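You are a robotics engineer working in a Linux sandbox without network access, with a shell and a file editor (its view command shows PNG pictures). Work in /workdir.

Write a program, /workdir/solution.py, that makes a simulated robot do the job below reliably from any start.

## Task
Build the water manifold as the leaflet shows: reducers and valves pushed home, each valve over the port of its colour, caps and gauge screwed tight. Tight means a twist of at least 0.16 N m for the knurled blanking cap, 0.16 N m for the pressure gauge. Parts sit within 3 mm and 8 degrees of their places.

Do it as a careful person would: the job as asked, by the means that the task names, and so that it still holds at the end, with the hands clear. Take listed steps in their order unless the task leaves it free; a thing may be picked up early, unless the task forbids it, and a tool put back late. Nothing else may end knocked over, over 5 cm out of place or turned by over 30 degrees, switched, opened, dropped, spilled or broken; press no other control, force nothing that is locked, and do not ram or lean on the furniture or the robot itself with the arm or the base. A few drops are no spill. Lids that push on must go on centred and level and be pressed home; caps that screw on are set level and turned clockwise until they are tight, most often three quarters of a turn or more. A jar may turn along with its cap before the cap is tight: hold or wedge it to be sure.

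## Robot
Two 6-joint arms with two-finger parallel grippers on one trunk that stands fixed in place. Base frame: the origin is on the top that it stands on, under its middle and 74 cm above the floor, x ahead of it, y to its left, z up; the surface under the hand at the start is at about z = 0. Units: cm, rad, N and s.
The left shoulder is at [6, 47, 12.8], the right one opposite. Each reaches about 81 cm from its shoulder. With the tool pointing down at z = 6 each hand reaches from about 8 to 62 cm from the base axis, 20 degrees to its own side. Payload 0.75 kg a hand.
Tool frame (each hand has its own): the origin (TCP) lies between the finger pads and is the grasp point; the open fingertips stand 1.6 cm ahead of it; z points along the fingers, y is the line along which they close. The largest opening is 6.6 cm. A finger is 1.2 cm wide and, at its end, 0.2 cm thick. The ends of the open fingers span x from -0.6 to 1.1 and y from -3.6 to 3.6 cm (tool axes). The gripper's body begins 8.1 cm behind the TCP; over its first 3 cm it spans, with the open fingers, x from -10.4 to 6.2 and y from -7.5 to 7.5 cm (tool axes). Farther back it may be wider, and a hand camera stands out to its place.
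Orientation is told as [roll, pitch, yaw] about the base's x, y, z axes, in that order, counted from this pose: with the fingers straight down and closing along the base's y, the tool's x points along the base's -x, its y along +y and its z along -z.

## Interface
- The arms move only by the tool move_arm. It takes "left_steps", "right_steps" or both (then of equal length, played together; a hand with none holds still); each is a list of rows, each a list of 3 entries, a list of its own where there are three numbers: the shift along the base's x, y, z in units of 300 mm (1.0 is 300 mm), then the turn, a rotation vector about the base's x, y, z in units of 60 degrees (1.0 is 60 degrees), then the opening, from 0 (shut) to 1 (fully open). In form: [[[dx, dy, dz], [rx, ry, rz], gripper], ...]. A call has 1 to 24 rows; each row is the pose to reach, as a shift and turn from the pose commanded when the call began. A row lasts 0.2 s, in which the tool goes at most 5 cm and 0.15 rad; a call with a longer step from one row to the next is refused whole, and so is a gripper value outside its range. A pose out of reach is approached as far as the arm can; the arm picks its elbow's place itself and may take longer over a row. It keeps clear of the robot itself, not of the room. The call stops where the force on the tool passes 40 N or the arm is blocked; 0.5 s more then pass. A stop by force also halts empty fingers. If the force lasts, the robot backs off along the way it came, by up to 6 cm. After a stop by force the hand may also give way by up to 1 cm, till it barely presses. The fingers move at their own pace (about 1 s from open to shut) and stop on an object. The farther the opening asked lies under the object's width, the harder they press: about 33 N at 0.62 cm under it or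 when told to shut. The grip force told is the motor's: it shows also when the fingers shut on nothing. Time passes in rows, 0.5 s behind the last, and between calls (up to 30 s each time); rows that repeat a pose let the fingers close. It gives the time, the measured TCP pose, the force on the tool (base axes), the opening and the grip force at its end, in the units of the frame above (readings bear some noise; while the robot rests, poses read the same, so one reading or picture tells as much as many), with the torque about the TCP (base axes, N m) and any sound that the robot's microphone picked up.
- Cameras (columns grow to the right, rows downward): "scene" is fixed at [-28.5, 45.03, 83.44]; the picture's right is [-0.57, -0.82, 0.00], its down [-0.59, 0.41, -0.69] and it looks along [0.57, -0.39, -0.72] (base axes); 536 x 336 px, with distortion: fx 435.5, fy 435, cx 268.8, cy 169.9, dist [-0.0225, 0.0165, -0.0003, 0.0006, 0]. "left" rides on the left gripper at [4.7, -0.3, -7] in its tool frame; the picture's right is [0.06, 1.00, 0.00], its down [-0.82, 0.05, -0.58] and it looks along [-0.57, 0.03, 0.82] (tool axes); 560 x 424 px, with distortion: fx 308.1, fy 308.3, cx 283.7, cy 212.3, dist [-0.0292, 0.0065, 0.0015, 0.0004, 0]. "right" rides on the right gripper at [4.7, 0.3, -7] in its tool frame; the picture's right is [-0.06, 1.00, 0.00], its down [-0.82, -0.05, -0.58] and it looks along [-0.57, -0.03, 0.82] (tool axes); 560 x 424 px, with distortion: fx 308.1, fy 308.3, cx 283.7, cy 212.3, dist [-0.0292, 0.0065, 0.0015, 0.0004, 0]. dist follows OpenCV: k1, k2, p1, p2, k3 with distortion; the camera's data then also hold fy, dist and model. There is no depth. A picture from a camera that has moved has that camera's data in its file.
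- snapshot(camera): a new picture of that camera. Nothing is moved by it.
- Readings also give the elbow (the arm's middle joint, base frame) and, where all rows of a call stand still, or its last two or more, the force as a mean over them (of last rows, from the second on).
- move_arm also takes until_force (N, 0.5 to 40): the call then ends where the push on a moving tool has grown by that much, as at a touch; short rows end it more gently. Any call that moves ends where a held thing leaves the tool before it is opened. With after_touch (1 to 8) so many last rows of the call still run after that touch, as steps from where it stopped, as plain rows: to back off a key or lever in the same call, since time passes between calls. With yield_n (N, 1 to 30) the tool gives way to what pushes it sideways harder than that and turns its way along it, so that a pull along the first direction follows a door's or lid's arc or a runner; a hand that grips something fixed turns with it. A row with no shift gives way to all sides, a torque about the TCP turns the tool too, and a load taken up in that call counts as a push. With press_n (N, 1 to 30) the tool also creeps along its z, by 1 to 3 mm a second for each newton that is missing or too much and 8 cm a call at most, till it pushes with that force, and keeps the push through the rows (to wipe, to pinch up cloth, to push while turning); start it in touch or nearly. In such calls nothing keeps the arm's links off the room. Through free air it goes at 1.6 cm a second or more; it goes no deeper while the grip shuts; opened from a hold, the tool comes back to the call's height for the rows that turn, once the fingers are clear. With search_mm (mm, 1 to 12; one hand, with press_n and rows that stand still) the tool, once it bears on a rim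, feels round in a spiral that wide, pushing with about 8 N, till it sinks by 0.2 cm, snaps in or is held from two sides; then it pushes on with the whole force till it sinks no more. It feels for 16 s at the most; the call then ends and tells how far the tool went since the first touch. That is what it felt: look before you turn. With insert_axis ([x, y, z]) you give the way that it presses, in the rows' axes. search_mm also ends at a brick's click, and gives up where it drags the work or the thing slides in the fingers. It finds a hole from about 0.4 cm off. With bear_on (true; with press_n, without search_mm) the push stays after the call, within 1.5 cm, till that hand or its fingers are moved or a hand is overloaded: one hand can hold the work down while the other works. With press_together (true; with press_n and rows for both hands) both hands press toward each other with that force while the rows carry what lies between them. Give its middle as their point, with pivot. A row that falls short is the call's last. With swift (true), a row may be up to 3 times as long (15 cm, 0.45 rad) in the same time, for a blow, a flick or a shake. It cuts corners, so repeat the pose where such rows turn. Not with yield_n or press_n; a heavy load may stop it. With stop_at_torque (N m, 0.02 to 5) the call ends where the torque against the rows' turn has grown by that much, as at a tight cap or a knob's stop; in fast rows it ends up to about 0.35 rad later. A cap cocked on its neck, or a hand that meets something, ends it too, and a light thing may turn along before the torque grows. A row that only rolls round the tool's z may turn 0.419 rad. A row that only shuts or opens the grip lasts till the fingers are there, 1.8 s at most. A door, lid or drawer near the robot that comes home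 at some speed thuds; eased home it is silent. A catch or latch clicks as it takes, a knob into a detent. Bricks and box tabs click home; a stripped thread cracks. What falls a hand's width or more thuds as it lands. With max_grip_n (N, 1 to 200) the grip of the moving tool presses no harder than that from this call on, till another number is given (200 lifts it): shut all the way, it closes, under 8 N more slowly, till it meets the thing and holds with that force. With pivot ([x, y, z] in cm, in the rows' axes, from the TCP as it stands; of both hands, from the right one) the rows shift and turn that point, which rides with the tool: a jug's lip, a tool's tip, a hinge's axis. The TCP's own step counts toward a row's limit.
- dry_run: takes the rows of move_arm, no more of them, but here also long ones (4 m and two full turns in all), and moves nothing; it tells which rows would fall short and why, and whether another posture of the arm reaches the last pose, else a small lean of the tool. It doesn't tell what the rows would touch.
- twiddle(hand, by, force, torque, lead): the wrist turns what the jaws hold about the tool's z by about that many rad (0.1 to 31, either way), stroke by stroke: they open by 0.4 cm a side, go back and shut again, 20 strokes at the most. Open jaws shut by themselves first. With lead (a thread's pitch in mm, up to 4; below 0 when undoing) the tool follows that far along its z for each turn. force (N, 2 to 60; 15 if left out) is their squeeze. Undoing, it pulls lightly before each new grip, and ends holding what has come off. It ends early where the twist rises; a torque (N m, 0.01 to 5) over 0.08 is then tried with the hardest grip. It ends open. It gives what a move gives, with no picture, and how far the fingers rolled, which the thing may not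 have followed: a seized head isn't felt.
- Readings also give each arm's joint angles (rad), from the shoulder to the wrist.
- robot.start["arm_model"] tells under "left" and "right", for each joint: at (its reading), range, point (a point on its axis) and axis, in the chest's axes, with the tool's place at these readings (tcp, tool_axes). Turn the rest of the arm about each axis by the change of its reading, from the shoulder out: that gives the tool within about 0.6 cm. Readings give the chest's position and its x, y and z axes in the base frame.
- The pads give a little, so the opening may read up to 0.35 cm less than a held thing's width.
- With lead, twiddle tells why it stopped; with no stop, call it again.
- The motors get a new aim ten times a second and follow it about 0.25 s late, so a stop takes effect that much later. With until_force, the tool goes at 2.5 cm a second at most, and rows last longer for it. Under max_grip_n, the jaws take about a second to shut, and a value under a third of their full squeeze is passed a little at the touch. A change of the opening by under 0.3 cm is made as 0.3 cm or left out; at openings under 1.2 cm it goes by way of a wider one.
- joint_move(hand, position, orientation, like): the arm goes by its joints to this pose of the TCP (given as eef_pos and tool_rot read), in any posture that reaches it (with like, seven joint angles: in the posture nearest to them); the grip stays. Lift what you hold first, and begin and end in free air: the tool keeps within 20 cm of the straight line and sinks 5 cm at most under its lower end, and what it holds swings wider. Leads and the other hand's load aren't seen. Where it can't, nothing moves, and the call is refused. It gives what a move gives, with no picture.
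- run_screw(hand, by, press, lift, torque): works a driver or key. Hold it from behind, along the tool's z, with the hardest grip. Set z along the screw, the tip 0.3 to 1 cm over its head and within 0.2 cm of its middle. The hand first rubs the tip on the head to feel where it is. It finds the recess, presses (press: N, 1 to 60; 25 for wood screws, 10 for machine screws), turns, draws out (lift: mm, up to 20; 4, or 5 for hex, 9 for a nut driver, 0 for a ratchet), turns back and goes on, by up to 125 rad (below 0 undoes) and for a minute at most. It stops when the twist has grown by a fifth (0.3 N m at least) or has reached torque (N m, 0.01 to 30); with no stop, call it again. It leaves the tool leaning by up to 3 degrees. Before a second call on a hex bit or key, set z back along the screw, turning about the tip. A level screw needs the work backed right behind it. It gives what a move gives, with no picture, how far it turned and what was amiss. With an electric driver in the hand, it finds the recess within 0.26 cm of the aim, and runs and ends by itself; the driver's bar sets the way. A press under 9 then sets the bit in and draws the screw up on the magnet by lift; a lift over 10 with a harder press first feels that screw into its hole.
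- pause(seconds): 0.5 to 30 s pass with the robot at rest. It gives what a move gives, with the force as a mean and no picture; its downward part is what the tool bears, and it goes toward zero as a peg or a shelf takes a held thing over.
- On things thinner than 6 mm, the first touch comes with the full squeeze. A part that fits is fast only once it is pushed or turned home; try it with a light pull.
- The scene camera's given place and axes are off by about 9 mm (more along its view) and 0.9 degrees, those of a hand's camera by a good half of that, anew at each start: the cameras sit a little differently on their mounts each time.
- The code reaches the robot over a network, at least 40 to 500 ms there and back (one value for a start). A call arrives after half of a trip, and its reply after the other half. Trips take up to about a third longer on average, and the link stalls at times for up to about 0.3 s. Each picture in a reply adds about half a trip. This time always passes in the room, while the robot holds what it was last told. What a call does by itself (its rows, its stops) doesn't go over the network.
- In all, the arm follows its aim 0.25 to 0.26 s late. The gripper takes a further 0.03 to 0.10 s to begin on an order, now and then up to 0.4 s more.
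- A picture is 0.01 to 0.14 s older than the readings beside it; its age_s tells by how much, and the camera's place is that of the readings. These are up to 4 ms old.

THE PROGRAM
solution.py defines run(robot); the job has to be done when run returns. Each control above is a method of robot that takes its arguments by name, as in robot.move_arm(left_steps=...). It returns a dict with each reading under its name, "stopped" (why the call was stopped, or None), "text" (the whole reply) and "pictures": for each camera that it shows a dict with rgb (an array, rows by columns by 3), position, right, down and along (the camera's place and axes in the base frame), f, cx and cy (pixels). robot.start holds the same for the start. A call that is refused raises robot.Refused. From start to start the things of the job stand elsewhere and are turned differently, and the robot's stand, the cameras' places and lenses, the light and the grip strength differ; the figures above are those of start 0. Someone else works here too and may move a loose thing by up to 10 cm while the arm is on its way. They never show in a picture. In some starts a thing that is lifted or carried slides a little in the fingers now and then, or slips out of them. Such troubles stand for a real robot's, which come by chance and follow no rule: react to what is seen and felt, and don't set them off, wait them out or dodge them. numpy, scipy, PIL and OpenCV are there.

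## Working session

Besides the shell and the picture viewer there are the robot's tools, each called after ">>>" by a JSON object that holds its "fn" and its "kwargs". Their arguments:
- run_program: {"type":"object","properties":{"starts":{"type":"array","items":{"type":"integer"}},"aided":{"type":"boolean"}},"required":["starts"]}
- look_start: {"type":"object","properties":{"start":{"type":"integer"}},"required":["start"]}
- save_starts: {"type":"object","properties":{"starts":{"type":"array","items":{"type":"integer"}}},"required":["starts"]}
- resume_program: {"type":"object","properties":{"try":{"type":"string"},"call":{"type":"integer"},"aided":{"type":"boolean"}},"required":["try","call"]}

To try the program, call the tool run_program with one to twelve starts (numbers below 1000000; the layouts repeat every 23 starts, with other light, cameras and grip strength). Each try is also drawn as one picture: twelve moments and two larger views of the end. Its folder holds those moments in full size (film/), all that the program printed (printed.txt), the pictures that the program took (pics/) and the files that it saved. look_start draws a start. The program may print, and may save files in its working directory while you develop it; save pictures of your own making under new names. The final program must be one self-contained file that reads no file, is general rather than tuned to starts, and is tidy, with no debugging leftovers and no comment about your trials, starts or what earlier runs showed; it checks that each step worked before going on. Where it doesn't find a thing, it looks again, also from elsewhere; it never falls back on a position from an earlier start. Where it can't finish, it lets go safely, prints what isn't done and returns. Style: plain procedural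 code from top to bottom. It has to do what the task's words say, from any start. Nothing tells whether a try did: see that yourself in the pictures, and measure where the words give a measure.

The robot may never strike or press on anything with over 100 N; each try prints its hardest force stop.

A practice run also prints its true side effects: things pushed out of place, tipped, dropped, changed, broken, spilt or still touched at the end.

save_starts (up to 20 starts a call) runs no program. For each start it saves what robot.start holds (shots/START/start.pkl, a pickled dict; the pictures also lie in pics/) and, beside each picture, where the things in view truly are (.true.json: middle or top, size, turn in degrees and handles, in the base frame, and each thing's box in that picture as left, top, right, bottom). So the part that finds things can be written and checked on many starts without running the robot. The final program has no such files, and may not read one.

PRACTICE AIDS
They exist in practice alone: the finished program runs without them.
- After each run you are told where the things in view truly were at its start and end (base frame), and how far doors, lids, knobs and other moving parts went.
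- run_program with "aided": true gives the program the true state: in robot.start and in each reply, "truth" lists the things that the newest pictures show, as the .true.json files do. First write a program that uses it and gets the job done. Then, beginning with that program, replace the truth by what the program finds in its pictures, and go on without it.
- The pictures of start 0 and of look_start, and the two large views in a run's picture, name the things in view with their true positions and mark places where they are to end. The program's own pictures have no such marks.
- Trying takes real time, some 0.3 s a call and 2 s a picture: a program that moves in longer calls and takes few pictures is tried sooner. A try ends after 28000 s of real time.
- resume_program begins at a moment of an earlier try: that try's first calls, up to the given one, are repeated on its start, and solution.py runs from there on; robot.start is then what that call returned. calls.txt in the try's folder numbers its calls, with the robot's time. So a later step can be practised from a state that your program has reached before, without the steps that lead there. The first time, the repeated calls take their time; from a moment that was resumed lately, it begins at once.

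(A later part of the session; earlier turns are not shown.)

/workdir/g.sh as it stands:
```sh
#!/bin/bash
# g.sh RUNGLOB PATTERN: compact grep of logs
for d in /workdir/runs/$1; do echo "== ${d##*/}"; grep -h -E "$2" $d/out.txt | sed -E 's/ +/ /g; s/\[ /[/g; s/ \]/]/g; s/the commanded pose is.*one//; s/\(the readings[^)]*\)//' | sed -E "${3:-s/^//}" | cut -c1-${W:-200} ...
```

>>> {"fn": "run_program", "kwargs": {"starts": [41,42,43,44,45,46,47,48,49,50], "aided": true}}

```text
start 41: the program ran to its end; ended at 731 s after 369 calls; force stops 0; side effects: none; picture: runs/043_start41/film.png
truly, at the start (base frame, cm): copper reducer middle [39.1, 18.4, 1.1], turned -10.0 degrees; blue valve middle [11.2, -17.6, 1.2], turned -171.0 degrees; knurled blanking cap middle [38.9, 30.2, 0.8], turned -73.0 degrees; copper reducer middle [40.6, 10.9, 1.1], turned -61.0 degrees; green valve middle [11.0, -8.0, 1.2], turned 178.0 degrees; knurled blanking cap middle [18.7, 6.9, 0.8], turned -138.0 degrees; copper reducer middle [12.6, 23.6, 1.1], turned 151.0 degrees; yellow valve middle [44.9, -17.8, 1.2], turned 58.0 degrees; knurled blanking cap middle [32.1, -21.3, 0.8], turned 133.0 degrees; copper reducer middle [38.0, 23.5, 1.1], turned 124.0 degrees; red valve middle [21.1, -28.6, 1.2], turned -65.0 degrees; knurled blanking cap middle [20.1, -4.1, 0.8], turned -39.0 degrees; pressure gauge middle [41.9, -33.6, 1.6], turned 50.0 degrees; leaflet middle [59.2, 14.4, 13.3], turned -100.0 degrees
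truly, at the end (base frame, cm): copper reducer middle [39.1, 18.4, 1.1], turned -10.0 degrees; blue valve middle [28.7, 23.2, 13.2], turned 101.0 degrees; knurled blanking cap middle [43.9, 27.1, 0.8], turned -72.0 degrees; copper reducer middle [40.6, 10.9, 1.1], turned -61.0 degrees; green valve middle [11.0, -8.0, 1.2], turned 178.0 degrees; knurled blanking cap middle [28.0, 23.1, 15.6], turned -175.0 degrees; copper reducer middle [28.0, 23.0, 8.7], turned -102.0 degrees; yellow valve middle [44.9, -17.8, 1.2], turned 58.0 degrees; knurled blanking cap middle [32.1, -21.3, 0.8], turned 133.0 degrees; copper reducer middle [38.0, 23.5, 1.1], turned 124.0 degrees; red valve middle [21.1, -28.6, 1.2], turned -65.0 degrees; knurled blanking cap middle [20.1, -4.1, 0.8], turned -39.0 degrees; pressure gauge middle [41.9, -33.6, 1.6], turned 50.0 degrees
the manifold is built

start 42: the program ran to its end; ended at 634 s after 334 calls; force stops 0; side effects: none; picture: runs/043_start42/film.png
truly, at the start (base frame, cm): copper reducer middle [43.9, 7.1, 1.1], turned 160.0 degrees; blue valve middle [38.1, -46.9, 1.2], turned 45.0 degrees; knurled blanking cap middle [16.3, 14.3, 0.8], turned -107.0 degrees; copper reducer middle [20.1, 3.6, 1.1], turned -92.0 degrees; green valve middle [15.4, -26.8, 1.2], turned 146.0 degrees; knurled blanking cap middle [45.8, 17.4, 0.8], turned 14.0 degrees; copper reducer middle [18.2, -7.0, 1.1], turned 89.0 degrees; yellow valve middle [43.8, -9.0, 1.2], turned -35.0 degrees; knurled blanking cap middle [42.2, -38.8, 0.8], turned 24.0 degrees; copper reducer middle [11.6, 0.6, 1.1], turned -154.0 degrees; red valve middle [43.9, -18.3, 1.2], turned 94.0 degrees; knurled blanking cap middle [12.8,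 -10.0, 0.8], turned -157.0 degrees; pressure gauge middle [34.2, -14.3, 1.6], turned 115.0 degrees; leaflet middle [63.3, -1.1, 13.3], turned -89.0 degrees
truly, at the end (base frame, cm): copper reducer middle [43.9, 7.1, 1.1], turned 160.0 degrees; blue valve middle [38.1, -46.9, 1.2], turned 45.0 degrees; knurled blanking cap middle [16.3, 14.3, 0.8], turned -107.0 degrees; copper reducer middle [20.1, 3.6, 1.1], turned -92.0 degrees; green valve middle [28.4, 6.6, 13.2], turned 148.0 degrees; knurled blanking cap middle [28.1, 6.0, 15.6], turned -44.0 degrees; copper reducer middle [18.2, -7.0, 1.1], turned 89.0 degrees; yellow valve middle [43.8, -9.0, 1.2], turned -35.0 degrees; knurled blanking cap middle [42.2, -38.8, 0.8], turned 24.0 degrees; copper reducer middle [28.0, 6.0, 8.7], turned -103.0 degrees; red valve middle [43.9, -18.3, 1.2], turned 94.0 degrees; knurled blanking cap middle [12.8, -10.0, 0.8], turned -157.0 degrees; pressure gauge middle [34.2, -14.3, 1.6], turned 115.0 degrees
the manifold is built

start 43: the program ran to its end; ended at 809 s after 423 calls; force stops 0; side effects: none; picture: runs/043_start43/film.png
truly, at the start (base frame, cm): copper reducer middle [35.1, 8.2, 1.1], turned -105.0 degrees; blue valve middle [44.0, -8.9, 1.2], turned 94.0 degrees; knurled blanking cap middle [38.1, 26.1, 0.8], turned -92.0 degrees; copper reducer middle [23.5, 36.5, 1.1], turned -122.0 degrees; green valve middle [19.1, -9.8, 1.2], turned -131.0 degrees; knurled blanking cap middle [10.4, 4.9, 0.8], turned -30.0 degrees; copper reducer middle [11.2, 31.0, 1.1], turned -58.0 degrees; yellow valve middle [19.2, -28.7, 1.2], turned -81.0 degrees; knurled blanking cap middle [48.4, 4.8, 0.8], turned -48.0 degrees; copper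 reducer middle [49.9, 32.2, 1.1], turned -180.0 degrees; red valve middle [48.6, -33.0, 1.2], turned 118.0 degrees; pressure gauge middle [38.3, -17.4, 1.6], turned -34.0 degrees; sink trap carton middle [68.0, -46.0, 5.0], turned -97.0 degrees
truly, at the end (base frame, cm): copper reducer middle [35.1, 8.2, 1.1], turned -105.0 degrees; blue valve middle [44.0, -8.9, 1.2], turned 94.0 degrees; knurled blanking cap middle [38.1, 26.1, 0.8], turned -92.0 degrees; copper reducer middle [23.5, 36.5, 1.1], turned -122.0 degrees; green valve middle [28.7, 5.9, 13.2], turned 82.0 degrees; knurled blanking cap middle [28.1, 6.1, 15.6], turned -105.0 degrees; copper reducer middle [14.0, 27.0, 1.1], turned -118.0 degrees; yellow valve middle [19.2, -28.7, 1.2], turned -81.0 degrees; knurled blanking cap middle [28.4, 28.0, 0.8], turned -48.0 degrees; copper reducer middle [28.0, 6.0, 8.7], turned -80.0 degrees; red valve middle [48.6, -33.0, 1.2], turned 118.0 degrees; knurled blanking cap middle [31.8, -38.0, 0.8], turned -159.0 degrees; pressure gauge middle [38.3, -17.4, 1.6], turned -34.0 degrees
the manifold is built

start 44: the program ran to its end; ended at 797 s after 374 calls; force stops 0; side effects: none; picture: runs/043_start44/film.png
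truly, at the start (base frame, cm): copper reducer middle [51.9, 14.4, 1.1], turned -37.0 degrees; blue valve middle [39.6, 5.0, 1.2], turned -115.0 degrees; knurled blanking cap middle [38.8, 17.4, 0.8], turned 27.0 degrees; copper reducer middle [49.8, 24.8, 1.1], turned 49.0 degrees; green valve middle [41.2, -5.2, 1.2], turned -67.0 degrees; knurled blanking cap middle [41.1, 34.0, 0.8], turned -38.0 degrees; copper reducer middle [29.1, 26.8, 1.1], turned 132.0 degrees; yellow valve middle [41.6, -27.8, 1.2], turned -104.0 degrees; knurled blanking cap middle [15.9, -32.8, 0.8], turned -36.0 degrees; copper reducer middle [40.3, 39.3, 1.1], turned 168.0 degrees; red valve middle [49.2, -29.9, 1.2], turned -9.0 degrees; knurled blanking cap middle [18.5, -17.6, 0.8], turned -75.0 degrees; pressure gauge middle [8.8, -16.4, 1.6], turned -80.0 degrees; sink trap carton middle [68.0, -46.0, 5.0], turned -97.0 degrees; leaflet middle [64.2, -12.0, 13.3], turned -90.0 degrees
truly, at the end (base frame, cm): copper reducer middle [51.9, 14.4, 1.1], turned -37.0 degrees; blue valve middle [39.6, 5.0, 1.2], turned -115.0 degrees; knurled blanking cap middle [28.1, 6.1, 15.6], turned -75.0 degrees; copper reducer middle [49.8, 24.8, 1.1], turned 49.0 degrees; green valve middle [28.7, 6.1, 13.2], turned 91.0 degrees; knurled blanking cap middle [41.1, 34.0, 0.8], turned -38.0 degrees; copper reducer middle [28.0, 6.0, 8.7], turned -99.0 degrees; yellow valve middle [41.6, -27.8, 1.2], turned -104.0 degrees; knurled blanking cap middle [13.1, -28.2, 0.8], turned -36.0 degrees; copper reducer middle [40.3, 39.3, 1.1], turned 168.0 degrees; red valve middle [49.2, -29.9, 1.2], turned -9.0 degrees; knurled blanking cap middle [18.5, -17.6, 0.8], turned -75.0 degrees; pressure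 gauge middle [8.8, -16.4, 1.6], turned -80.0 degrees
the manifold is built

start 45: the program ran to its end; ended at 691 s after 364 calls; force stops 0; side effects: none; picture: runs/043_start45/film.png
truly, at the start (base frame, cm): copper reducer middle [34.6, 31.1, 1.1], turned -98.0 degrees; blue valve middle [15.6, -7.9, 1.3], turned -17.0 degrees; knurled blanking cap middle [12.6, 0.0, 0.8], turned 64.0 degrees; copper reducer middle [19.4, 33.2, 1.1], turned -45.0 degrees; green valve middle [8.9, -30.1, 1.2], turned -120.0 degrees; copper reducer middle [13.1, 7.9, 1.1], turned -92.0 degrees; yellow valve middle [32.9, -48.2, 1.2], turned -23.0 degrees; knurled blanking cap middle [43.2, -5.0, 0.8], turned -175.0 degrees; copper reducer middle [32.6, 2.8, 1.1], turned 102.0 degrees; red valve middle [7.2, -12.6, 1.2], turned 144.0 degrees; knurled blanking cap middle [23.4, -37.1, 0.8], turned 30.0 degrees; pressure gauge middle [38.5, 12.7, 1.6], turned 11.0 degrees; sink trap carton middle [63.0, -51.0, 5.0], turned -97.0 degrees
truly, at the end (base frame, cm): copper reducer middle [34.6, 31.1, 1.1], turned -98.0 degrees; blue valve middle [23.7, 8.2, 13.2], turned 101.0 degrees; knurled blanking cap middle [23.0, 8.1, 15.6], turned 8.0 degrees; copper reducer middle [19.4, 33.2, 1.1], turned -45.0 degrees; green valve middle [36.3, -22.2, 1.2], turned -59.0 degrees; copper reducer middle [13.1, 7.9, 1.1], turned -92.0 degrees; yellow valve middle [32.9, -48.2, 1.2], turned -23.0 degrees; knurled blanking cap middle [43.2, -5.0, 0.8], turned -175.0 degrees; copper reducer middle [23.0, 8.0, 8.7], turned -102.0 degrees; red valve middle [7.2, -12.6, 1.2], turned 144.0 degrees; knurled blanking cap middle [23.4, -37.1, 0.8], turned 30.0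 degrees; pressure gauge middle [38.5, 12.7, 1.6], turned 11.0 degrees
the manifold is built

start 46: the program ran to its end; ended at 931 s after 404 calls; force stops 0; side effects: none; picture: runs/043_start46/film.png
truly, at the start (base frame, cm): copper reducer middle [10.8, 10.4, 1.1], turned 46.0 degrees; blue valve middle [39.3, 0.8, 1.2], turned 13.0 degrees; knurled blanking cap middle [21.3, -1.5, 0.8], turned 160.0 degrees; copper reducer middle [32.3, 27.4, 1.1], turned -153.0 degrees; green valve middle [2.4, -22.9, 1.2], turned 8.0 degrees; knurled blanking cap middle [21.5, 30.0, 0.8], turned -108.0 degrees; copper reducer middle [49.5, 10.2, 1.1], turned -122.0 degrees; yellow valve middle [48.8, -2.5, 1.2], turned -7.0 degrees; knurled blanking cap middle [41.7, -6.2, 0.8], turned -88.0 degrees; copper reducer middle [44.0, 27.2, 1.1], turned 107.0 degrees; red valve middle [39.0, -46.9, 1.2], turned -20.0 degrees; knurled blanking cap middle [48.2, -13.7, 0.8], turned 163.0 degrees; pressure gauge middle [14.3, -10.6, 1.6], turned -129.0 degrees; sink trap carton middle [68.0, -46.0, 5.0], turned -97.0 degrees
truly, at the end (base frame, cm): copper reducer middle [10.8, 10.4, 1.1], turned 46.0 degrees; blue valve middle [39.3, 0.8, 1.2], turned 13.0 degrees; copper reducer middle [28.0, -1.0, 8.7], turned -79.0 degrees; green valve middle [2.4, -22.9, 1.2], turned 8.0 degrees; knurled blanking cap middle [21.5, 30.0, 0.8], turned -108.0 degrees; copper reducer middle [49.5, 10.2, 1.1], turned -122.0 degrees; yellow valve middle [28.6, -0.6, 13.2], turned 119.0 degrees; knurled blanking cap middle [27.9, -0.9, 15.6], turned -3.0 degrees; copper reducer middle [44.0, 27.2, 1.1], turned 107.0 degrees; red valve middle [39.0, -46.9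, 1.2], turned -20.0 degrees; knurled blanking cap middle [48.2, -13.7, 0.8], turned 163.0 degrees; pressure gauge middle [14.3, -10.6, 1.6], turned -129.0 degrees
the manifold is built

start 47: the program ran to its end; ended at 882 s after 439 calls; force stops 0; side effects: none; picture: runs/043_start47/film.png
truly, at the start (base frame, cm): copper reducer middle [34.7, 35.2, 1.1], turned 30.0 degrees; blue valve middle [42.4, -7.9, 1.2], turned 63.0 degrees; knurled blanking cap middle [32.0, 43.4, 0.8], turned -110.0 degrees; copper reducer middle [4.2, 20.3, 1.1], turned -97.0 degrees; green valve middle [44.0, -23.6, 1.2], turned 11.0 degrees; knurled blanking cap middle [32.7, 27.9, 0.8], turned -126.0 degrees; copper reducer middle [45.0, 15.0, 1.1], turned -148.0 degrees; yellow valve middle [20.4, -5.5, 1.3], turned -34.0 degrees; knurled blanking cap middle [41.5, 4.1, 0.8], turned 34.0 degrees; copper reducer middle [7.4, 31.3, 1.1], turned -163.0 degrees; red valve middle [42.2, -35.7, 1.2], turned -32.0 degrees; knurled blanking cap middle [18.8, -46.5, 0.8], turned 109.0 degrees; pressure gauge middle [35.1, 18.5, 1.6], turned 22.0 degrees; sink trap carton middle [68.0, -46.0, 5.0], turned -97.0 degrees
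truly, at the end (base frame, cm): blue valve middle [42.4, -7.9, 1.2], turned 63.0 degrees; copper reducer middle [4.2, 20.3, 1.1], turned -97.0 degrees; green valve middle [44.0, -23.6, 1.2], turned 11.0 degrees; knurled blanking cap middle [32.7, 27.9, 0.8], turned -126.0 degrees; copper reducer middle [45.0, 15.0, 1.1], turned -148.0 degrees; yellow valve middle [14.7, -27.5, 1.2], turned 26.0 degrees; knurled blanking cap middle [41.5, 4.1, 0.8], turned 34.0 degrees; copper reducer middle [28.0, -8.0, 8.7], turned -100.0 degrees; red valve middle [28.6, -8.1, 13.2], turned 86.0 degrees; knurled blanking cap middle [27.9, -8.0, 15.6], turned -155.0 degrees; pressure gauge middle [35.1, 18.5, 1.6], turned 22.0 degrees
the manifold is built

start 48: the program ran to its end; ended at 703 s after 367 calls; force stops 0; side effects: none; picture: runs/043_start48/film.png
truly, at the start (base frame, cm): copper reducer middle [10.6, 14.4, 1.1], turned -109.0 degrees; blue valve middle [37.5, 1.8, 1.2], turned -166.0 degrees; knurled blanking cap middle [27.0, 38.8, 0.8], turned -135.0 degrees; copper reducer middle [20.5, 30.1, 1.1], turned 107.0 degrees; green valve middle [36.3, -27.9, 1.2], turned -149.0 degrees; knurled blanking cap middle [38.3, 19.5, 0.8], turned -105.0 degrees; copper reducer middle [38.7, 27.4, 1.1], turned 124.0 degrees; yellow valve middle [15.3, 3.0, 1.2], turned -126.0 degrees; knurled blanking cap middle [30.7, -42.1, 0.8], turned 65.0 degrees; copper reducer middle [45.8, 36.1, 1.1], turned -169.0 degrees; red valve middle [46.4, -15.9, 1.2], turned -77.0 degrees; knurled blanking cap middle [25.4, -30.0, 0.8], turned 51.0 degrees; pressure gauge middle [8.1, -11.4, 1.6], turned 74.0 degrees; sink trap carton middle [68.0, -46.0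, 5.0], turned -97.0 degrees
truly, at the end (base frame, cm): copper reducer middle [10.6, 14.4, 1.1], turned -109.0 degrees; blue valve middle [37.5, 1.8, 1.2], turned -166.0 degrees; knurled blanking cap middle [27.0, 38.8, 0.8], turned -135.0 degrees; copper reducer middle [20.5, 30.1, 1.1], turned 107.0 degrees; green valve middle [36.3, -27.9, 1.2], turned -149.0 degrees; knurled blanking cap middle [38.3, 19.5, 0.8], turned -105.0 degrees; copper reducer middle [38.7, 27.4, 1.1], turned 124.0 degrees; yellow valve middle [15.3, 3.0, 1.2], turned -126.0 degrees; knurled blanking cap middle [30.7, -42.1, 0.8], turned 65.0 degrees; copper reducer middle [28.0, -8.0, 8.7], turned -77.0 degrees; red valve middle [28.6, -7.9, 13.2], turned 97.0 degrees; knurled blanking cap middle [27.9, -8.0, 15.6], turned 113.0 degrees; pressure gauge middle [8.1, -11.4, 1.6], turned 74.0 degrees
the manifold is built

start 49: the program ran to its end; ended at 789 s after 389 calls; force stops 0; side effects: none; picture: runs/043_start49/film.png
truly, at the start (base frame, cm): copper reducer middle [16.2, -7.2, 1.1], turned -150.0 degrees; blue valve middle [48.4, -2.3, 1.2], turned 117.0 degrees; knurled blanking cap middle [44.1, 4.8, 0.8], turned -142.0 degrees; copper reducer middle [31.3, 23.0, 1.1], turned -25.0 degrees; green valve middle [20.7, 3.0, 1.3], turned -11.0 degrees; knurled blanking cap middle [32.5, 32.5, 0.8], turned 168.0 degrees; copper reducer middle [39.3, -4.6, 1.1], turned 134.0 degrees; yellow valve middle [48.3, -39.6, 1.2], turned 51.0 degrees; knurled blanking cap middle [21.4, -31.6, 0.8], turned -22.0 degrees; copper reducer middle [34.6, 13.4, 1.1], turned 99.0 degrees; red valve middle [6.1, -27.3, 1.2], turned 98.0 degrees; knurled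 blanking cap middle [30.6, -34.0, 0.8], turned 140.0 degrees; pressure gauge middle [58.4, -28.7, 1.6], turned -62.0 degrees; leaflet middle [65.7, 0.0, 13.3], turned -93.0 degrees
truly, at the end (base frame, cm): copper reducer middle [28.0, 13.0, 8.7], turned -98.0 degrees; blue valve middle [28.6, 13.3, 13.2], turned 111.0 degrees; copper reducer middle [31.3, 23.0, 1.1], turned -25.0 degrees; green valve middle [13.5, -17.6, 1.2], turned 47.0 degrees; knurled blanking cap middle [28.0, 13.1, 15.6], turned 83.0 degrees; copper reducer middle [39.3, -4.6, 1.1], turned 134.0 degrees; yellow valve middle [48.3, -39.6, 1.2], turned 51.0 degrees; knurled blanking cap middle [21.4, -31.6, 0.8], turned -22.0 degrees; copper reducer middle [13.7, 27.7, 1.1], turned -21.0 degrees; red valve middle [6.1, -27.3, 1.2], turned 98.0 degrees; knurled blanking cap middle [30.6, -34.0, 0.8], turned 140.0 degrees; pressure gauge middle [58.4, -28.7, 1.6], turned -62.0 degrees
the manifold is built

start 50: the program ran to its end; ended at 820 s after 374 calls; force stops 0; side effects: none; picture: runs/043_start50/film.png
truly, at the start (base frame, cm): copper reducer middle [44.9, 37.9, 1.1], turned -170.0 degrees; blue valve middle [36.1, 8.7, 1.2], turned -17.0 degrees; knurled blanking cap middle [28.6, 39.7, 0.8], turned -178.0 degrees; copper reducer middle [19.6, 30.6, 1.1], turned 74.0 degrees; green valve middle [44.3, 4.3, 1.2], turned -119.0 degrees; knurled blanking cap middle [42.2, 22.5, 0.8], turned 159.0 degrees; copper reducer middle [48.0, 49.7, 1.1], turned 89.0 degrees; yellow valve middle [36.7, -22.1, 1.2], turned 17.0 degrees; knurled blanking cap middle [30.9, -34.9, 0.8], turned -97.0 degrees; copper reducer middle [9.9, 27.6, 1.1], turned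 177.0 degrees; red valve middle [16.1, 4.8, 1.2], turned -10.0 degrees; knurled blanking cap middle [40.3, -12.5, 0.8], turned 137.0 degrees; pressure gauge middle [20.0, -12.0, 1.6], turned -11.0 degrees; sink trap carton middle [68.0, -36.0, 5.0], turned -97.0 degrees
truly, at the end (base frame, cm): copper reducer middle [44.9, 37.9, 1.1], turned -170.0 degrees; blue valve middle [36.1, 8.7, 1.2], turned -17.0 degrees; knurled blanking cap middle [28.6, 39.7, 0.8], turned -178.0 degrees; copper reducer middle [19.6, 30.6, 1.1], turned 74.0 degrees; green valve middle [12.4, -6.4, 1.2], turned -58.0 degrees; knurled blanking cap middle [28.1, 2.1, 15.6], turned 54.0 degrees; copper reducer middle [48.0, 49.7, 1.1], turned 89.0 degrees; yellow valve middle [36.7, -22.1, 1.2], turned 17.0 degrees; knurled blanking cap middle [30.9, -34.9, 0.8], turned -97.0 degrees; copper reducer middle [28.0, 2.0, 8.7], turned -84.0 degrees; red valve middle [28.7, 2.1, 13.2], turned 96.0 degrees; knurled blanking cap middle [40.3, -12.5, 0.8], turned 137.0 degrees; pressure gauge middle [20.0, -12.0, 1.6], turned -11.0 degrees
the manifold is built
```

```bash
cd /workdir; for s in 41 42 43 44 45 46 47 48 49 50; do ./g.sh "043_start$s" 'PEAK|LEVER|EXTRA|blocked|!!' 's/^ ?[0-9]+ [0-9.]+ //; s/z [0-9. ]+tilt [0-9]+//; s/z 13.2 //; s/LEVER //; s/snug true//; s/PEAK/P/; s/(left|right) //; s/reply: stopped in row//' | tr '\n' ';' ; echo; done
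```

```text
== 043_start41;blue  -7  rel 101.0;P 0.386 15.0 -124.0 rel 85.0;P 0.259 -15.0 -170.0 rel 85.0;blue seen -81 true -80  rel 85.0;blue seen 1 true 1  rel 85.0;EXTRA;P 0.367 15 -121.0 rel 85.0;P 0.237 -15 -170.0 rel 85.0;P 0.209 -12 143.0 rel 85.0;P 0.328 12 101.0 rel 84.0;
== 043_start42;green  -1  rel -176.0;P 0.309 15.0 -123.0 rel 168.0;P 0.381 -15.0 -141.0 z 13.3 rel 168.0;green seen -51 true -51  rel 168.0;green seen -1 true -1  rel 168.0;EXTRA;P 0.250 15 -138.0 rel 168.0;P 0.197 -15 -153.0 z 13.3 rel 168.0;P 0.237 -12 -165.0 z 13.3 rel 168.0;P 0.272 12 148.0 rel 168.0;
== 043_start43;green  -5  rel -171.0;P 0.262 15.0 -129.0 rel 177.0;P 0.266 -15.0 -169.0 rel 177.0;green seen -79 true -79  rel 177.0;green seen 1 true 1  rel 177.0;EXTRA;P 0.244 15 -142.0 rel 176.0;P 0.294 -15 178.0 z 13.3 rel 173.0;P 0.298 -12 135.0 z 13.3 rel 172.0;P 0.214 12 82.0 rel 173.0;
== 043_start44;green  -14  rel -149.0;P 0.361 15.0 -137.0 rel -167.0;P 0.324 -15.0 -180.0 rel -166.0;green seen -89 true -90  rel -166.0;green seen -3 true -3  rel -167.0;EXTRA;P 0.354 15 -138.0 rel -167.0;P 0.310 -15 179.0 rel -167.0;P 0.262 -12 132.0 rel -167.0;P 0.314 12 91.0 rel -166.0;
== 043_start45;blue  -10  rel -77.0;P 0.323 15.0 -127.0 rel -93.0;P 0.314 -15.0 -168.0 rel -93.0;blue seen -78 true -78  rel -93.0;blue seen 1 true 0  rel -93.0;EXTRA;P 0.330 15 -126.0 rel -93.0;P 0.309 -15 -168.0 rel -93.0;P 0.233 -12 145.0 rel -93.0;P 0.317 12 101.0 rel -93.0;
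== 043_start46;yellow  -7  rel -105.0;P 0.283 15.0 -128.0 rel -122.0;P 0.381 -15.0 -158.0 rel -122.0;yellow seen -64 true -68  rel -122.0;yellow seen -2 true -5  rel -122.0;EXTRA;P 0.288 15 -145.0 rel -122.0;P 0.343 -15 -163.0 rel -122.0;P 0.479 -12 171.0 rel -122.0;P 0.255 12 119.0 rel -122.0;
== 043_start47;red  -4  rel 132.0;P 0.373 15.0 -119.0 rel 119.0;P 0.470 -15.0 -152.0 rel 119.0;red seen -58 true -62  rel 119.0;red seen -5 true -6  rel 119.0;red seen -0 true -1  rel 119.0;EXTRA;P 0.344 15 -144.0 rel 119.0;P 0.419 -15 -177.0 rel 119.0;P 0.405 -12 139.0 rel 119.0;P 0.293 12 86.0 rel 119.0;
== 043_start48;red  -4  rel 33.0;P 0.320 15.0 -131.0 rel 16.0;P 0.397 -15.0 -165.0 rel 16.0;red seen -73 true -75  rel 16.0;red seen -3 true -3  rel 16.0;EXTRA;P 0.301 15 -133.0 rel 17.0;P 0.358 -15 -165.0 rel 16.0;P 0.336 -12 150.0 rel 17.0;P 0.309 12 97.0 rel 16.0;
== 043_start49;blue  -7  rel -15.0;P 0.310 15.0 -130.0 rel -28.0;P 0.278 -15.0 -178.0 z 13.3 rel -28.0;blue seen -88 true -88  rel -28.0;blue seen -2 true -1  rel -28.0;EXTRA;P 0.414 15 -122.0 rel -28.0;P 0.316 -15 -155.0 z 13.3 rel -28.0;P 0.299 -12 158.0 z 13.3 rel -28.0;P 0.274 12 111.0 rel -28.0;
== 043_start50;red  -8  rel -28.0;P 0.330 15.0 -131.0 rel -43.0;P 0.368 -15.0 -164.0 z 13.3 rel -42.0;red seen -75 true -74  rel -42.0;red seen -5 true -4  rel -42.0;red seen 0 true 0  rel -42.0;EXTRA;P 0.307 15 -129.0 rel -42.0;P 0.315 -15 -164.0 z 13.3 rel -42.0;P 0.260 -12 145.0 rel -43.0;P 0.323 12 96.0 rel -42.0;
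```

```bash
cd /workdir && cat runs/04[123]_*/out.txt | grep -oE 'LEVER \w+ \w+ seen \S+ true \S+' | python -c "
import sys,numpy as np,collections
R=[l.split() for l in sys.stdin]
for h in ('left','right'):
    e=[float(r[4])-float(r[6]) for r in R if r[2]==h and abs(float(r[6]))<12]
    print(h,len(e),np.mean(e).round(1),np.std(e).round(1),sorted(collections.Counter(e).items()))
print(sorted(collections.Counter(float(r[4]) for r in R if abs(float(r[4]))<15).items()))
"; grep -h -E 'pop|thud|crack' runs/04[123]_*/out.txt | cut -c1-150 | head; grep -h "heard\|reply:" runs/04[23]_*/out.txt | sed -E 's/^ *[0-9]+ +[0-9.]+ +//; s/row [0-9]+//; s/the commanded pose.*one//' | cut -c1-110 | sort | uniq -c | sort -rn | head -20
```

```text
left 76 -0.0 0.8 [(-1.0, 22), (0.0, 38), (1.0, 13), (2.0, 3)]
right 31 0.4 1.1 [(-3.0, 1), (-1.0, 3), (0.0, 14), (1.0, 10), (2.0, 1), (3.0, 2)]
[(-7.0, 1), (-6.0, 1), (-5.0, 2), (-4.0, 5), (-3.0, 15), (-2.0, 24), (-1.0, 18), (0.0, 23), (1.0, 10), (2.0, 5), (4.0, 2), (5.0, 1)]
 769 1581.3          reply: stopped in row 7 (right hand): the held thing left the tool; the commanded pose is now the measured one thud
    116 reply: None snap
     91 reply: stopped in  (left hand): the torque grew by the amount asked; 
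     59 reply: stopped in  (left hand): the arm was blocked; 
     51 reply: stopped in  (right hand): the torque grew by the amount asked; 
     50 reply: stopped in  (right hand): the arm was blocked; 
      3 reply: stopped in  (right hand): the held thing left the tool; 
      2 reply: stopped in  (left hand): the held thing left the tool; 
      1 reply: stopped in  (right hand): the held thing left the tool;  thud
```

View /workdir/runs/042_start34/film.png

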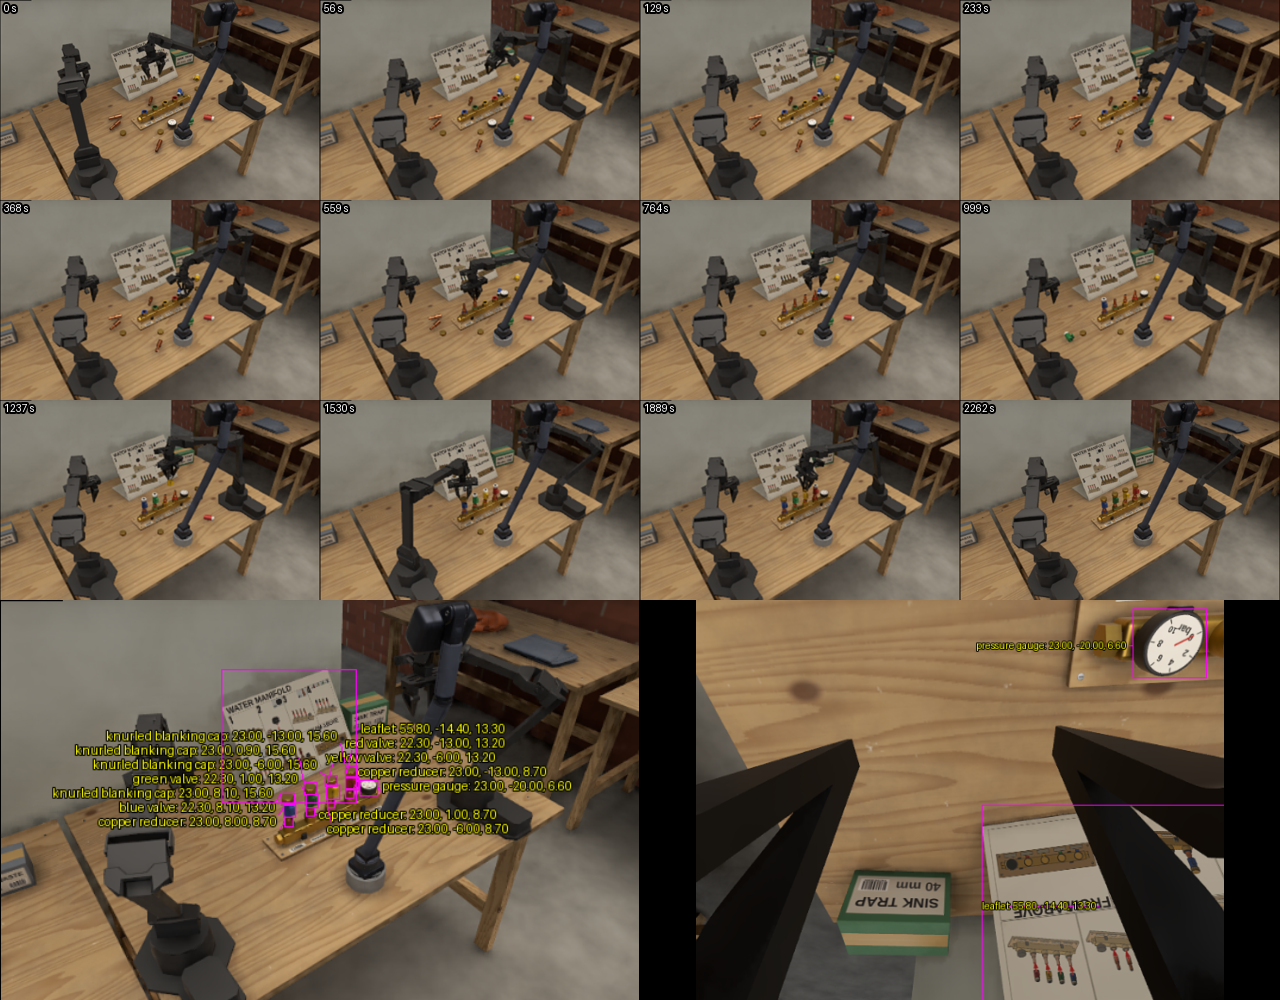

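```bash
cd /workdir && ls src && cat src/20_camera.py src/30_manifold.py
```

```text
10_arm.py
20_camera.py
30_manifold.py
40_parts.py
50_find.py
60_clear.py
70_plan.py
75_survey.py
80_handle.py
85_mount.py
90_run.py


# ---------------------------------------------------------------- cameras

WOOD = np.array([170.0, 134.0, 90.0])


def colour_masks(rgb):
    """Which pixels have which of the job's colours."""
    warm, rich = np.log(rgb[..., 0] / rgb[..., 1]), np.log(rgb[..., 1] / rgb[..., 2])
    lit = rgb.max(-1) > 45
    red = lit & (warm > 0.6) & (rich < 0.1 + 0.4 * warm)
    coppery = warm > np.maximum(0.3 + 0.27 * rich, 0.42)
    glint = (rgb[..., 1] > 190) & (rich > 0.25 + 1.3 * warm) | (rgb[..., 1] > 150) & (warm < 0.13) & (rich > 0.23)
    copper = cv2.morphologyEx((lit & coppery & ~red & (rich > 0.35)).astype(np.uint8), cv2.MORPH_OPEN, np.ones((2, 2)))
    gleam = cv2.morphologyEx(copper, cv2.MORPH_CLOSE, cv2.getStructuringElement(cv2.MORPH_ELLIPSE, (21, 21))) > 0
    gleam &= (rgb[..., 0] > min(190, 0.9 * rgb[..., 0].max())) & ~red
    return dict(blue=lit & (warm < -0.08) & (rich < -0.2), green=lit & (warm < -0.25) & (rich > 0.2), red=red,
                copper=(copper > 0) | gleam, gold=lit & ~coppery & (warm > -0.05) & ((rich > 0.6) | glint),
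                white=(rgb[..., 2] > 85) & (abs(warm - 0.04) < 0.12) & (abs(rich - 0.08) < 0.15),
                wood=(rgb[..., 0] > 70) & ~coppery & (warm > 0.13) & (abs(rich - 0.42) < 0.16),
                dark=(rgb.max(-1) < 75) & (abs(warm - 0.08) < 0.25) & (rich < 0.45) | (rgb.max(-1) < 32))


def take_picture(job, hand):
    """A picture from a hand's camera, colour-balanced on the bench's wood, with the camera's place as told."""
    picture = job["robot"].snapshot(camera=hand)["pictures"][hand]
    rgb = cv2.GaussianBlur(picture["rgb"].astype(np.float32), (0, 0), 0.6) + 1
    r, g, b = rgb[::4, ::4].reshape(-1, 3).T
    wood = (r > 1.1 * g) & (r < 1.5 * g) & (g > 1.25 * b) & (g < 1.75 * b) & (g > 60)
    if wood.sum() > 1500:
        job[hand]["gain"] = WOOD / np.median([r[wood], g[wood], b[wood]], axis=1)
    rgb *= job[hand]["gain"].astype(np.float32)
    u, _, v = np.linalg.svd(np.c_[picture["right"], picture["down"], picture["along"]])
    pos, rot = read_pose(job["reply"], hand)
    return dict(hand=hand, rgb=rgb, masks=colour_masks(rgb), told=(np.array(picture["position"]), u @ v),
                seat=np.r_[rot.T @ (picture["position"] - pos), turn_vector(rot.T @ u @ v)],
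                width=job["reply"][hand + "_grip_width"], dist=np.array(picture["dist"], float),
                lens=np.array([[picture["f"], 0, picture["cx"]], [0, picture["fy"], picture["cy"]], [0, 0, 1]]))


def seat_camera(view, seat):
    """Reckon the joint readings from the camera's told place, which is finer than the encoders' steps."""
    rot = view["told"][1] @ turn(seat[3:]).T
    view.update(seat=seat, seat_axes=turn(seat[3:]), reading=inverse(view["hand"], view["told"][0] - rot @ seat[:3], rot))


def place_camera(view, offset, mount):
    """Set the tool's and the camera's true places from the joint offsets and the error of the camera's mount."""
    pos, rot = view["tool"] = forward(view["hand"], view["reading"] + offset)
    view["eye"] = pos + rot @ (view["seat"][:3] + mount[:3])
    view["axes"] = rot @ turn(mount[3:]) @ view["seat_axes"]
    return view


def finger_edges(width, side, length):
    """In the tool's frame: the corners of a fingertip, and where its two long edges lie that far behind it."""
    y = width / 2 + 0.05
    return np.array([[-0.24 - 0.17 * length, y, 1.6 - length], [-0.24, y, 1.6], [0.78, y, 1.6], [0.78, y + 0.2, 1.6],
                     [0.78 + 0.18 * length, y + 0.2 + 0.5 * length, 1.6 - length]]) * [1, side, 1]


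def mask_fingers(view, grow=9):
    pos, rot = view["tool"]
    mask = np.zeros(view["rgb"].shape[:2], np.uint8)
    for side in (1, -1):
        corners = np.r_[finger_edges(view["width"], side, 4.5), finger_edges(view["width"], side, 7.0)[:1]]
        pixels = project(view, corners @ rot.T + pos)
        outer = pixels[4] + 3 * (pixels[4] - pixels[3])
        cv2.fillConvexPoly(mask, cv2.convexHull(np.r_[pixels, [outer, outer + [0, 900]]].astype(np.int32)), 1)
    view["fingers"] = cv2.dilate(mask, np.ones((grow, grow)))


def mask_balls(view, balls):
    """Leave what these balls cover out of account, like the fingers."""
    depths = (balls[:, :3] - view["eye"]) @ view["axes"][:, 2]
    for pixel, depth, radius in zip(project(view, balls[:, :3]), depths, balls[:, 3]):
        if depth > radius:
            cv2.circle(view["fingers"], np.rint(pixel).astype(int), int(view["lens"][0, 0] * radius / depth + 4), 1, -1)


def look(job, hand):
    view = take_picture(job, hand)
    seat_camera(view, job[hand]["seat"])
    mask_fingers(place_camera(view, job[hand]["offset"], job[hand]["mount"]))
    return view


def project(view, points):
    """Pixels of points in the base frame; those behind the camera land far outside the picture."""
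    local = (points - view["eye"]) @ view["axes"]
    a, b = (np.clip(local[..., k] / np.maximum(local[..., 2], 1e-3), -3, 3) for k in (0, 1))
    k1, k2, p1, p2 = view["dist"][:4]
    r = a * a + b * b
    gain = 1 + k1 * r + k2 * r * r
    bent = np.stack([a * gain + 2 * p1 * a * b + p2 * (r + 2 * a * a),
                     b * gain + 2 * p2 * a * b + p1 * (r + 2 * b * b)], -1)
    return bent * np.diag(view["lens"])[:2] + view["lens"][:2, 2]


def on_level(view, pixels, height):
    """Where the rays through these pixels meet a level plane."""
    flat = cv2.undistortPoints(np.asarray(pixels, float).reshape(-1, 1, 2), view["lens"], view["dist"])[:, 0]
    rays = np.c_[flat, np.ones(len(flat))] @ view["axes"].T
    return view["eye"] + rays * ((height - view["eye"][2]) / np.minimum(rays[:, 2], -0.05))[:, None]


def in_picture(view, pixels, margin=3):
    return np.all((pixels > margin) & (pixels < np.array(view["rgb"].shape[1::-1]) - 1 - margin), axis=-1)


def sample(image, pixels):
    grid = np.asarray(pixels, np.float32).reshape(len(pixels), -1, 2)
    values = cv2.remap(image, grid[..., 0], grid[..., 1], cv2.INTER_LINEAR)
    return values.reshape(pixels.shape[:-1] + image.shape[2:])


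def blobs(mask, least=12):
    """The pixels (column, row) of each connected patch of a mask."""
    count, labels, stats, _ = cv2.connectedComponentsWithStats(mask.astype(np.uint8))
    found = []
    for k in np.flatnonzero(stats[1:, 4] >= least) + 1:
        left, top, width, height = stats[k, :4]
        found.append(np.argwhere(labels[top:top + height, left:left + width] == k)[:, ::-1] + [left, top])
    return found


def find_edges(view, pixels, inward, reach):
    """The strongest colour step near each pixel along its normal: how far off it lies, and how strong it is."""
    along = np.arange(-reach - 1, reach + 1.01, 0.5)
    profile = sample(view["rgb"], pixels[:, None] + along[:, None] * inward[:, None])
    step = np.linalg.norm(np.sqrt(profile[:, 2:]) - np.sqrt(profile[:, :-2]), axis=2)
    best = np.clip((step * np.exp(-0.5 * (along[1:-1] / reach) ** 2)).argmax(1), 1, len(along) - 4)
    before, peak, after = (step[np.arange(len(best)), best + k] for k in (-1, 0, 1))
    fine = np.clip(0.5 * (before - after) / np.minimum(before - 2 * peak + after, -1e-6), -1, 1)
    return along[best + 1] + 0.5 * fine, peak


def fit_outline(views, outline, start, spread, reaches=(6, 4, 3, 2, 2), guess=None):
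    """Fit a model's parameters to the edges in the views.

    outline(values, view) gives points on the model's outline, their tangents, and which of them the view can see.
    Returns the values, the share of the outline that met an edge, and how many points did.
    """
    start = np.array(start, float)
    values = start if guess is None else guess
    for reach in reaches:
        seen, expected = [], 0
        for view in views:
            points, tangents, visible = outline(values, view)
            pixels = project(view, points)
            normals = unit((project(view, points + 0.01 * tangents) - pixels)[:, ::-1] * [1, -1])
            visible = visible & in_picture(view, pixels) & (sample(view["fingers"], pixels) == 0)
            off, strength = find_edges(view, pixels, normals, reach)
            use = visible & (strength > 0.25)
            expected += visible.sum()
            if use.any():
                seen.append((view, use, (pixels + off[:, None] * normals)[use], normals[use]))

        def misses(x):
            return np.concatenate([np.sum((project(view, outline(x, view)[0][use]) - edge) * normals, 1)
                                   for view, use, edge, normals in seen] + [np.zeros(0)])

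        def cost(x):
            miss = misses(x) / (reach / 4)
            return np.r_[np.sign(miss) * np.sqrt(np.log1p(miss**2)), (x - start) / spread]

        values = least_squares(cost, values, x_scale=np.broadcast_to(spread, start.shape), max_nfev=8).x
    met = int(np.sum(abs(misses(values)) < 1.0))
    return values, met / max(expected, 1), met


# ---------------------------------------------------------------- the manifold

STATIONS = dict(blue=14.0, green=7.0, yellow=0.0, red=-7.0, stud=-14.0)
COLOURS = ("blue", "green", "yellow", "red")
RING_TOP, STUD_TOP = 7.32, 6.2


def circle(centre, radius, count):
    """Points and tangents of a level circle."""
    angles = np.linspace(0, 2 * np.pi, count, endpoint=False)
    out = np.c_[np.cos(angles), np.sin(angles), np.zeros(count)]
    return centre + radius * out, np.cross(UP, out)


def segment(start, end, count):
    """Points and tangents along a straight edge, short of its corners."""
    start, end = np.array(start, float), np.array(end, float)
    return start + np.outer((np.arange(count) + 1) / (count + 1), end - start), np.tile(unit(end - start), (count, 1))


def joined(pieces):
    return [np.concatenate(column) for column in zip(*pieces)]


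def manifold_marks():
    """The sharp edges of the manifold in its own frame: port rings, labels and screw heads."""
    pieces = [circle([x, y, 1.24], 0.37, 8) for x in (-3.8, 3.8) for y in (-18.8, 18.8)]
    for name, y in STATIONS.items():
        corners = np.array([[-1, -1, 0], [1, -1, 0], [1, 1, 0], [-1, 1, 0]]) * [0.72, 2.52, 0] + [-3.8, y, 1.22]
        pieces += [segment(corners[k - 1], corners[k], count) for k, count in enumerate((7, 3, 7, 3))]
        if name in COLOURS:
            rim, bore = circle([0, y, RING_TOP], 1.56, 24), circle([0, y, RING_TOP], 1.125, 24)
            pieces += [rim, (bore[0], -bore[1])]
    return joined(pieces)


MARKS = manifold_marks()


def on_manifold(manifold, points):
    """Base-frame places of points in the frame of the manifold, which stands at (x, y, yaw)."""
    return np.asarray(points, float) @ turn_z(manifold[2]).T + [manifold[0], manifold[1], 0]


def manifold_outline(manifold, view):
    points, tangents = MARKS
    eye = (view["eye"] - [manifold[0], manifold[1], 0]) @ turn_z(manifold[2])
    at_bar = points + (eye - points) * ((RING_TOP - points[:, 2]) / (eye[2] - points[:, 2]))[:, None]
    wall_hidden = np.sum(np.cross(tangents, UP) * unit(eye - points), 1) < 0.08
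    visible = np.where(points[:, 2] > 5, wall_hidden, np.sign(points[:, 0]) * at_bar[:, 0] > 1.5)
    return on_manifold(manifold, points), tangents @ turn_z(manifold[2]).T, visible


def finger_outline(view):
    edges = [finger_edges(view["width"], side, 3.0) for side in (1, -1)]
    points, tangents = joined([segment(edge[k], edge[k + 1], 10) for edge in edges for k in (0, 1, 3)])
    return points @ view["tool"][1].T + view["tool"][0], tangents @ view["tool"][1].T, np.ones(len(points), bool)


def port_rings(view):
    """The blue, green and red port rings in a view, as (colour, pixel of the middle)."""
    rings = []
    for colour in ("blue", "green", "red"):
        for pixels in blobs(view["masks"][colour], 40):
            flat = on_level(view, pixels, RING_TOP - 0.1)[:, :2]
            middle = np.linalg.lstsq(np.c_[2 * flat, np.ones(len(flat))], np.sum(flat**2, 1), rcond=None)[0][:2]
            radii = np.linalg.norm(flat - middle, axis=1)
            sectors = np.unique(np.floor(np.arctan2(*(flat - middle).T) / np.pi * 6))
            if 1.1 < radii.mean() < 1.65 and radii.std() < 0.23 and len(sectors) >= 10:
                rings.append((colour, project(view, np.r_[middle, RING_TOP - 0.1])))
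    return rings


def calibrate(job, views):
    """Find the manifold and, with it, each arm's joint offsets and camera mount. False if it isn't seen enough."""
    for hand in SIDE:
        job[hand]["seat"] = np.mean([view["seat"] for view in views if view["hand"] == hand], 0)
    for view in views:
        seat_camera(view, job[view["hand"]]["seat"])
        place_camera(view, np.zeros(6), np.zeros(6))
    sights = [(view, colour, pixel) for view in views for colour, pixel in port_rings(view)]
    guesses = np.array([on_level(view, pixel, RING_TOP)[0, :2] - [0, STATIONS[colour]]
                        for view, colour, pixel in sights]).reshape(-1, 2)
    if any(sum(view["hand"] == hand for view, _, _ in sights) < 4 for hand in SIDE):
        return False
    start = np.r_[np.median(guesses, 0), np.zeros(25)]
    spread = np.r_[5, 5, 0.2, np.tile(np.r_[np.radians([2.5] * 6), [0.5] * 3, np.radians([0.5] * 3)], 2)]

    def placed(values, view):
        own = values[3:15] if view["hand"] == "left" else values[15:]
        return place_camera(view, own[:6], own[6:])

    def ring_cost(values):
        miss = np.concatenate([project(placed(values, view), on_manifold(values, [0, STATIONS[colour], RING_TOP - 0.1]))
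                               - pixel for view, colour, pixel in sights]) / 2
        return np.r_[np.sign(miss) * np.sqrt(2 * np.hypot(1, miss) - 2), (values - start) / spread]

    def outline(values, view):
        placed(values, view)
        return finger_outline(view) if "only_fingers" in view else manifold_outline(values, view)

    rough = least_squares(ring_cost, start, x_scale=spread, max_nfev=60).x
    near = [view for view in views if in_picture(view, project(view, outline(rough, view)[0])).sum() > 30]
    for view in views:
        mask_fingers(placed(rough, view), 25)
    values = fit_outline(near, outline, start, spread, (6, 4, 3), rough)[0]
    for hand in SIDE:
        own = [view for view in views if view["hand"] == hand]
        fingers = np.median([view["rgb"] for view in own], 0)
        near += [dict(own[0], rgb=fingers, fingers=0 * own[0]["fingers"], only_fingers=True)] * 2
    values, share, _ = fit_outline(near, outline, start, spread, (10, 5, 3, 2, 2), values)
    job["manifold"] = values[:3]
    for hand, own in (("left", values[3:15]), ("right", values[15:])):
        job[hand].update(offset=own[:6], mount=own[6:])
    for view in views:
        mask_fingers(placed(values, view))
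    return share
```

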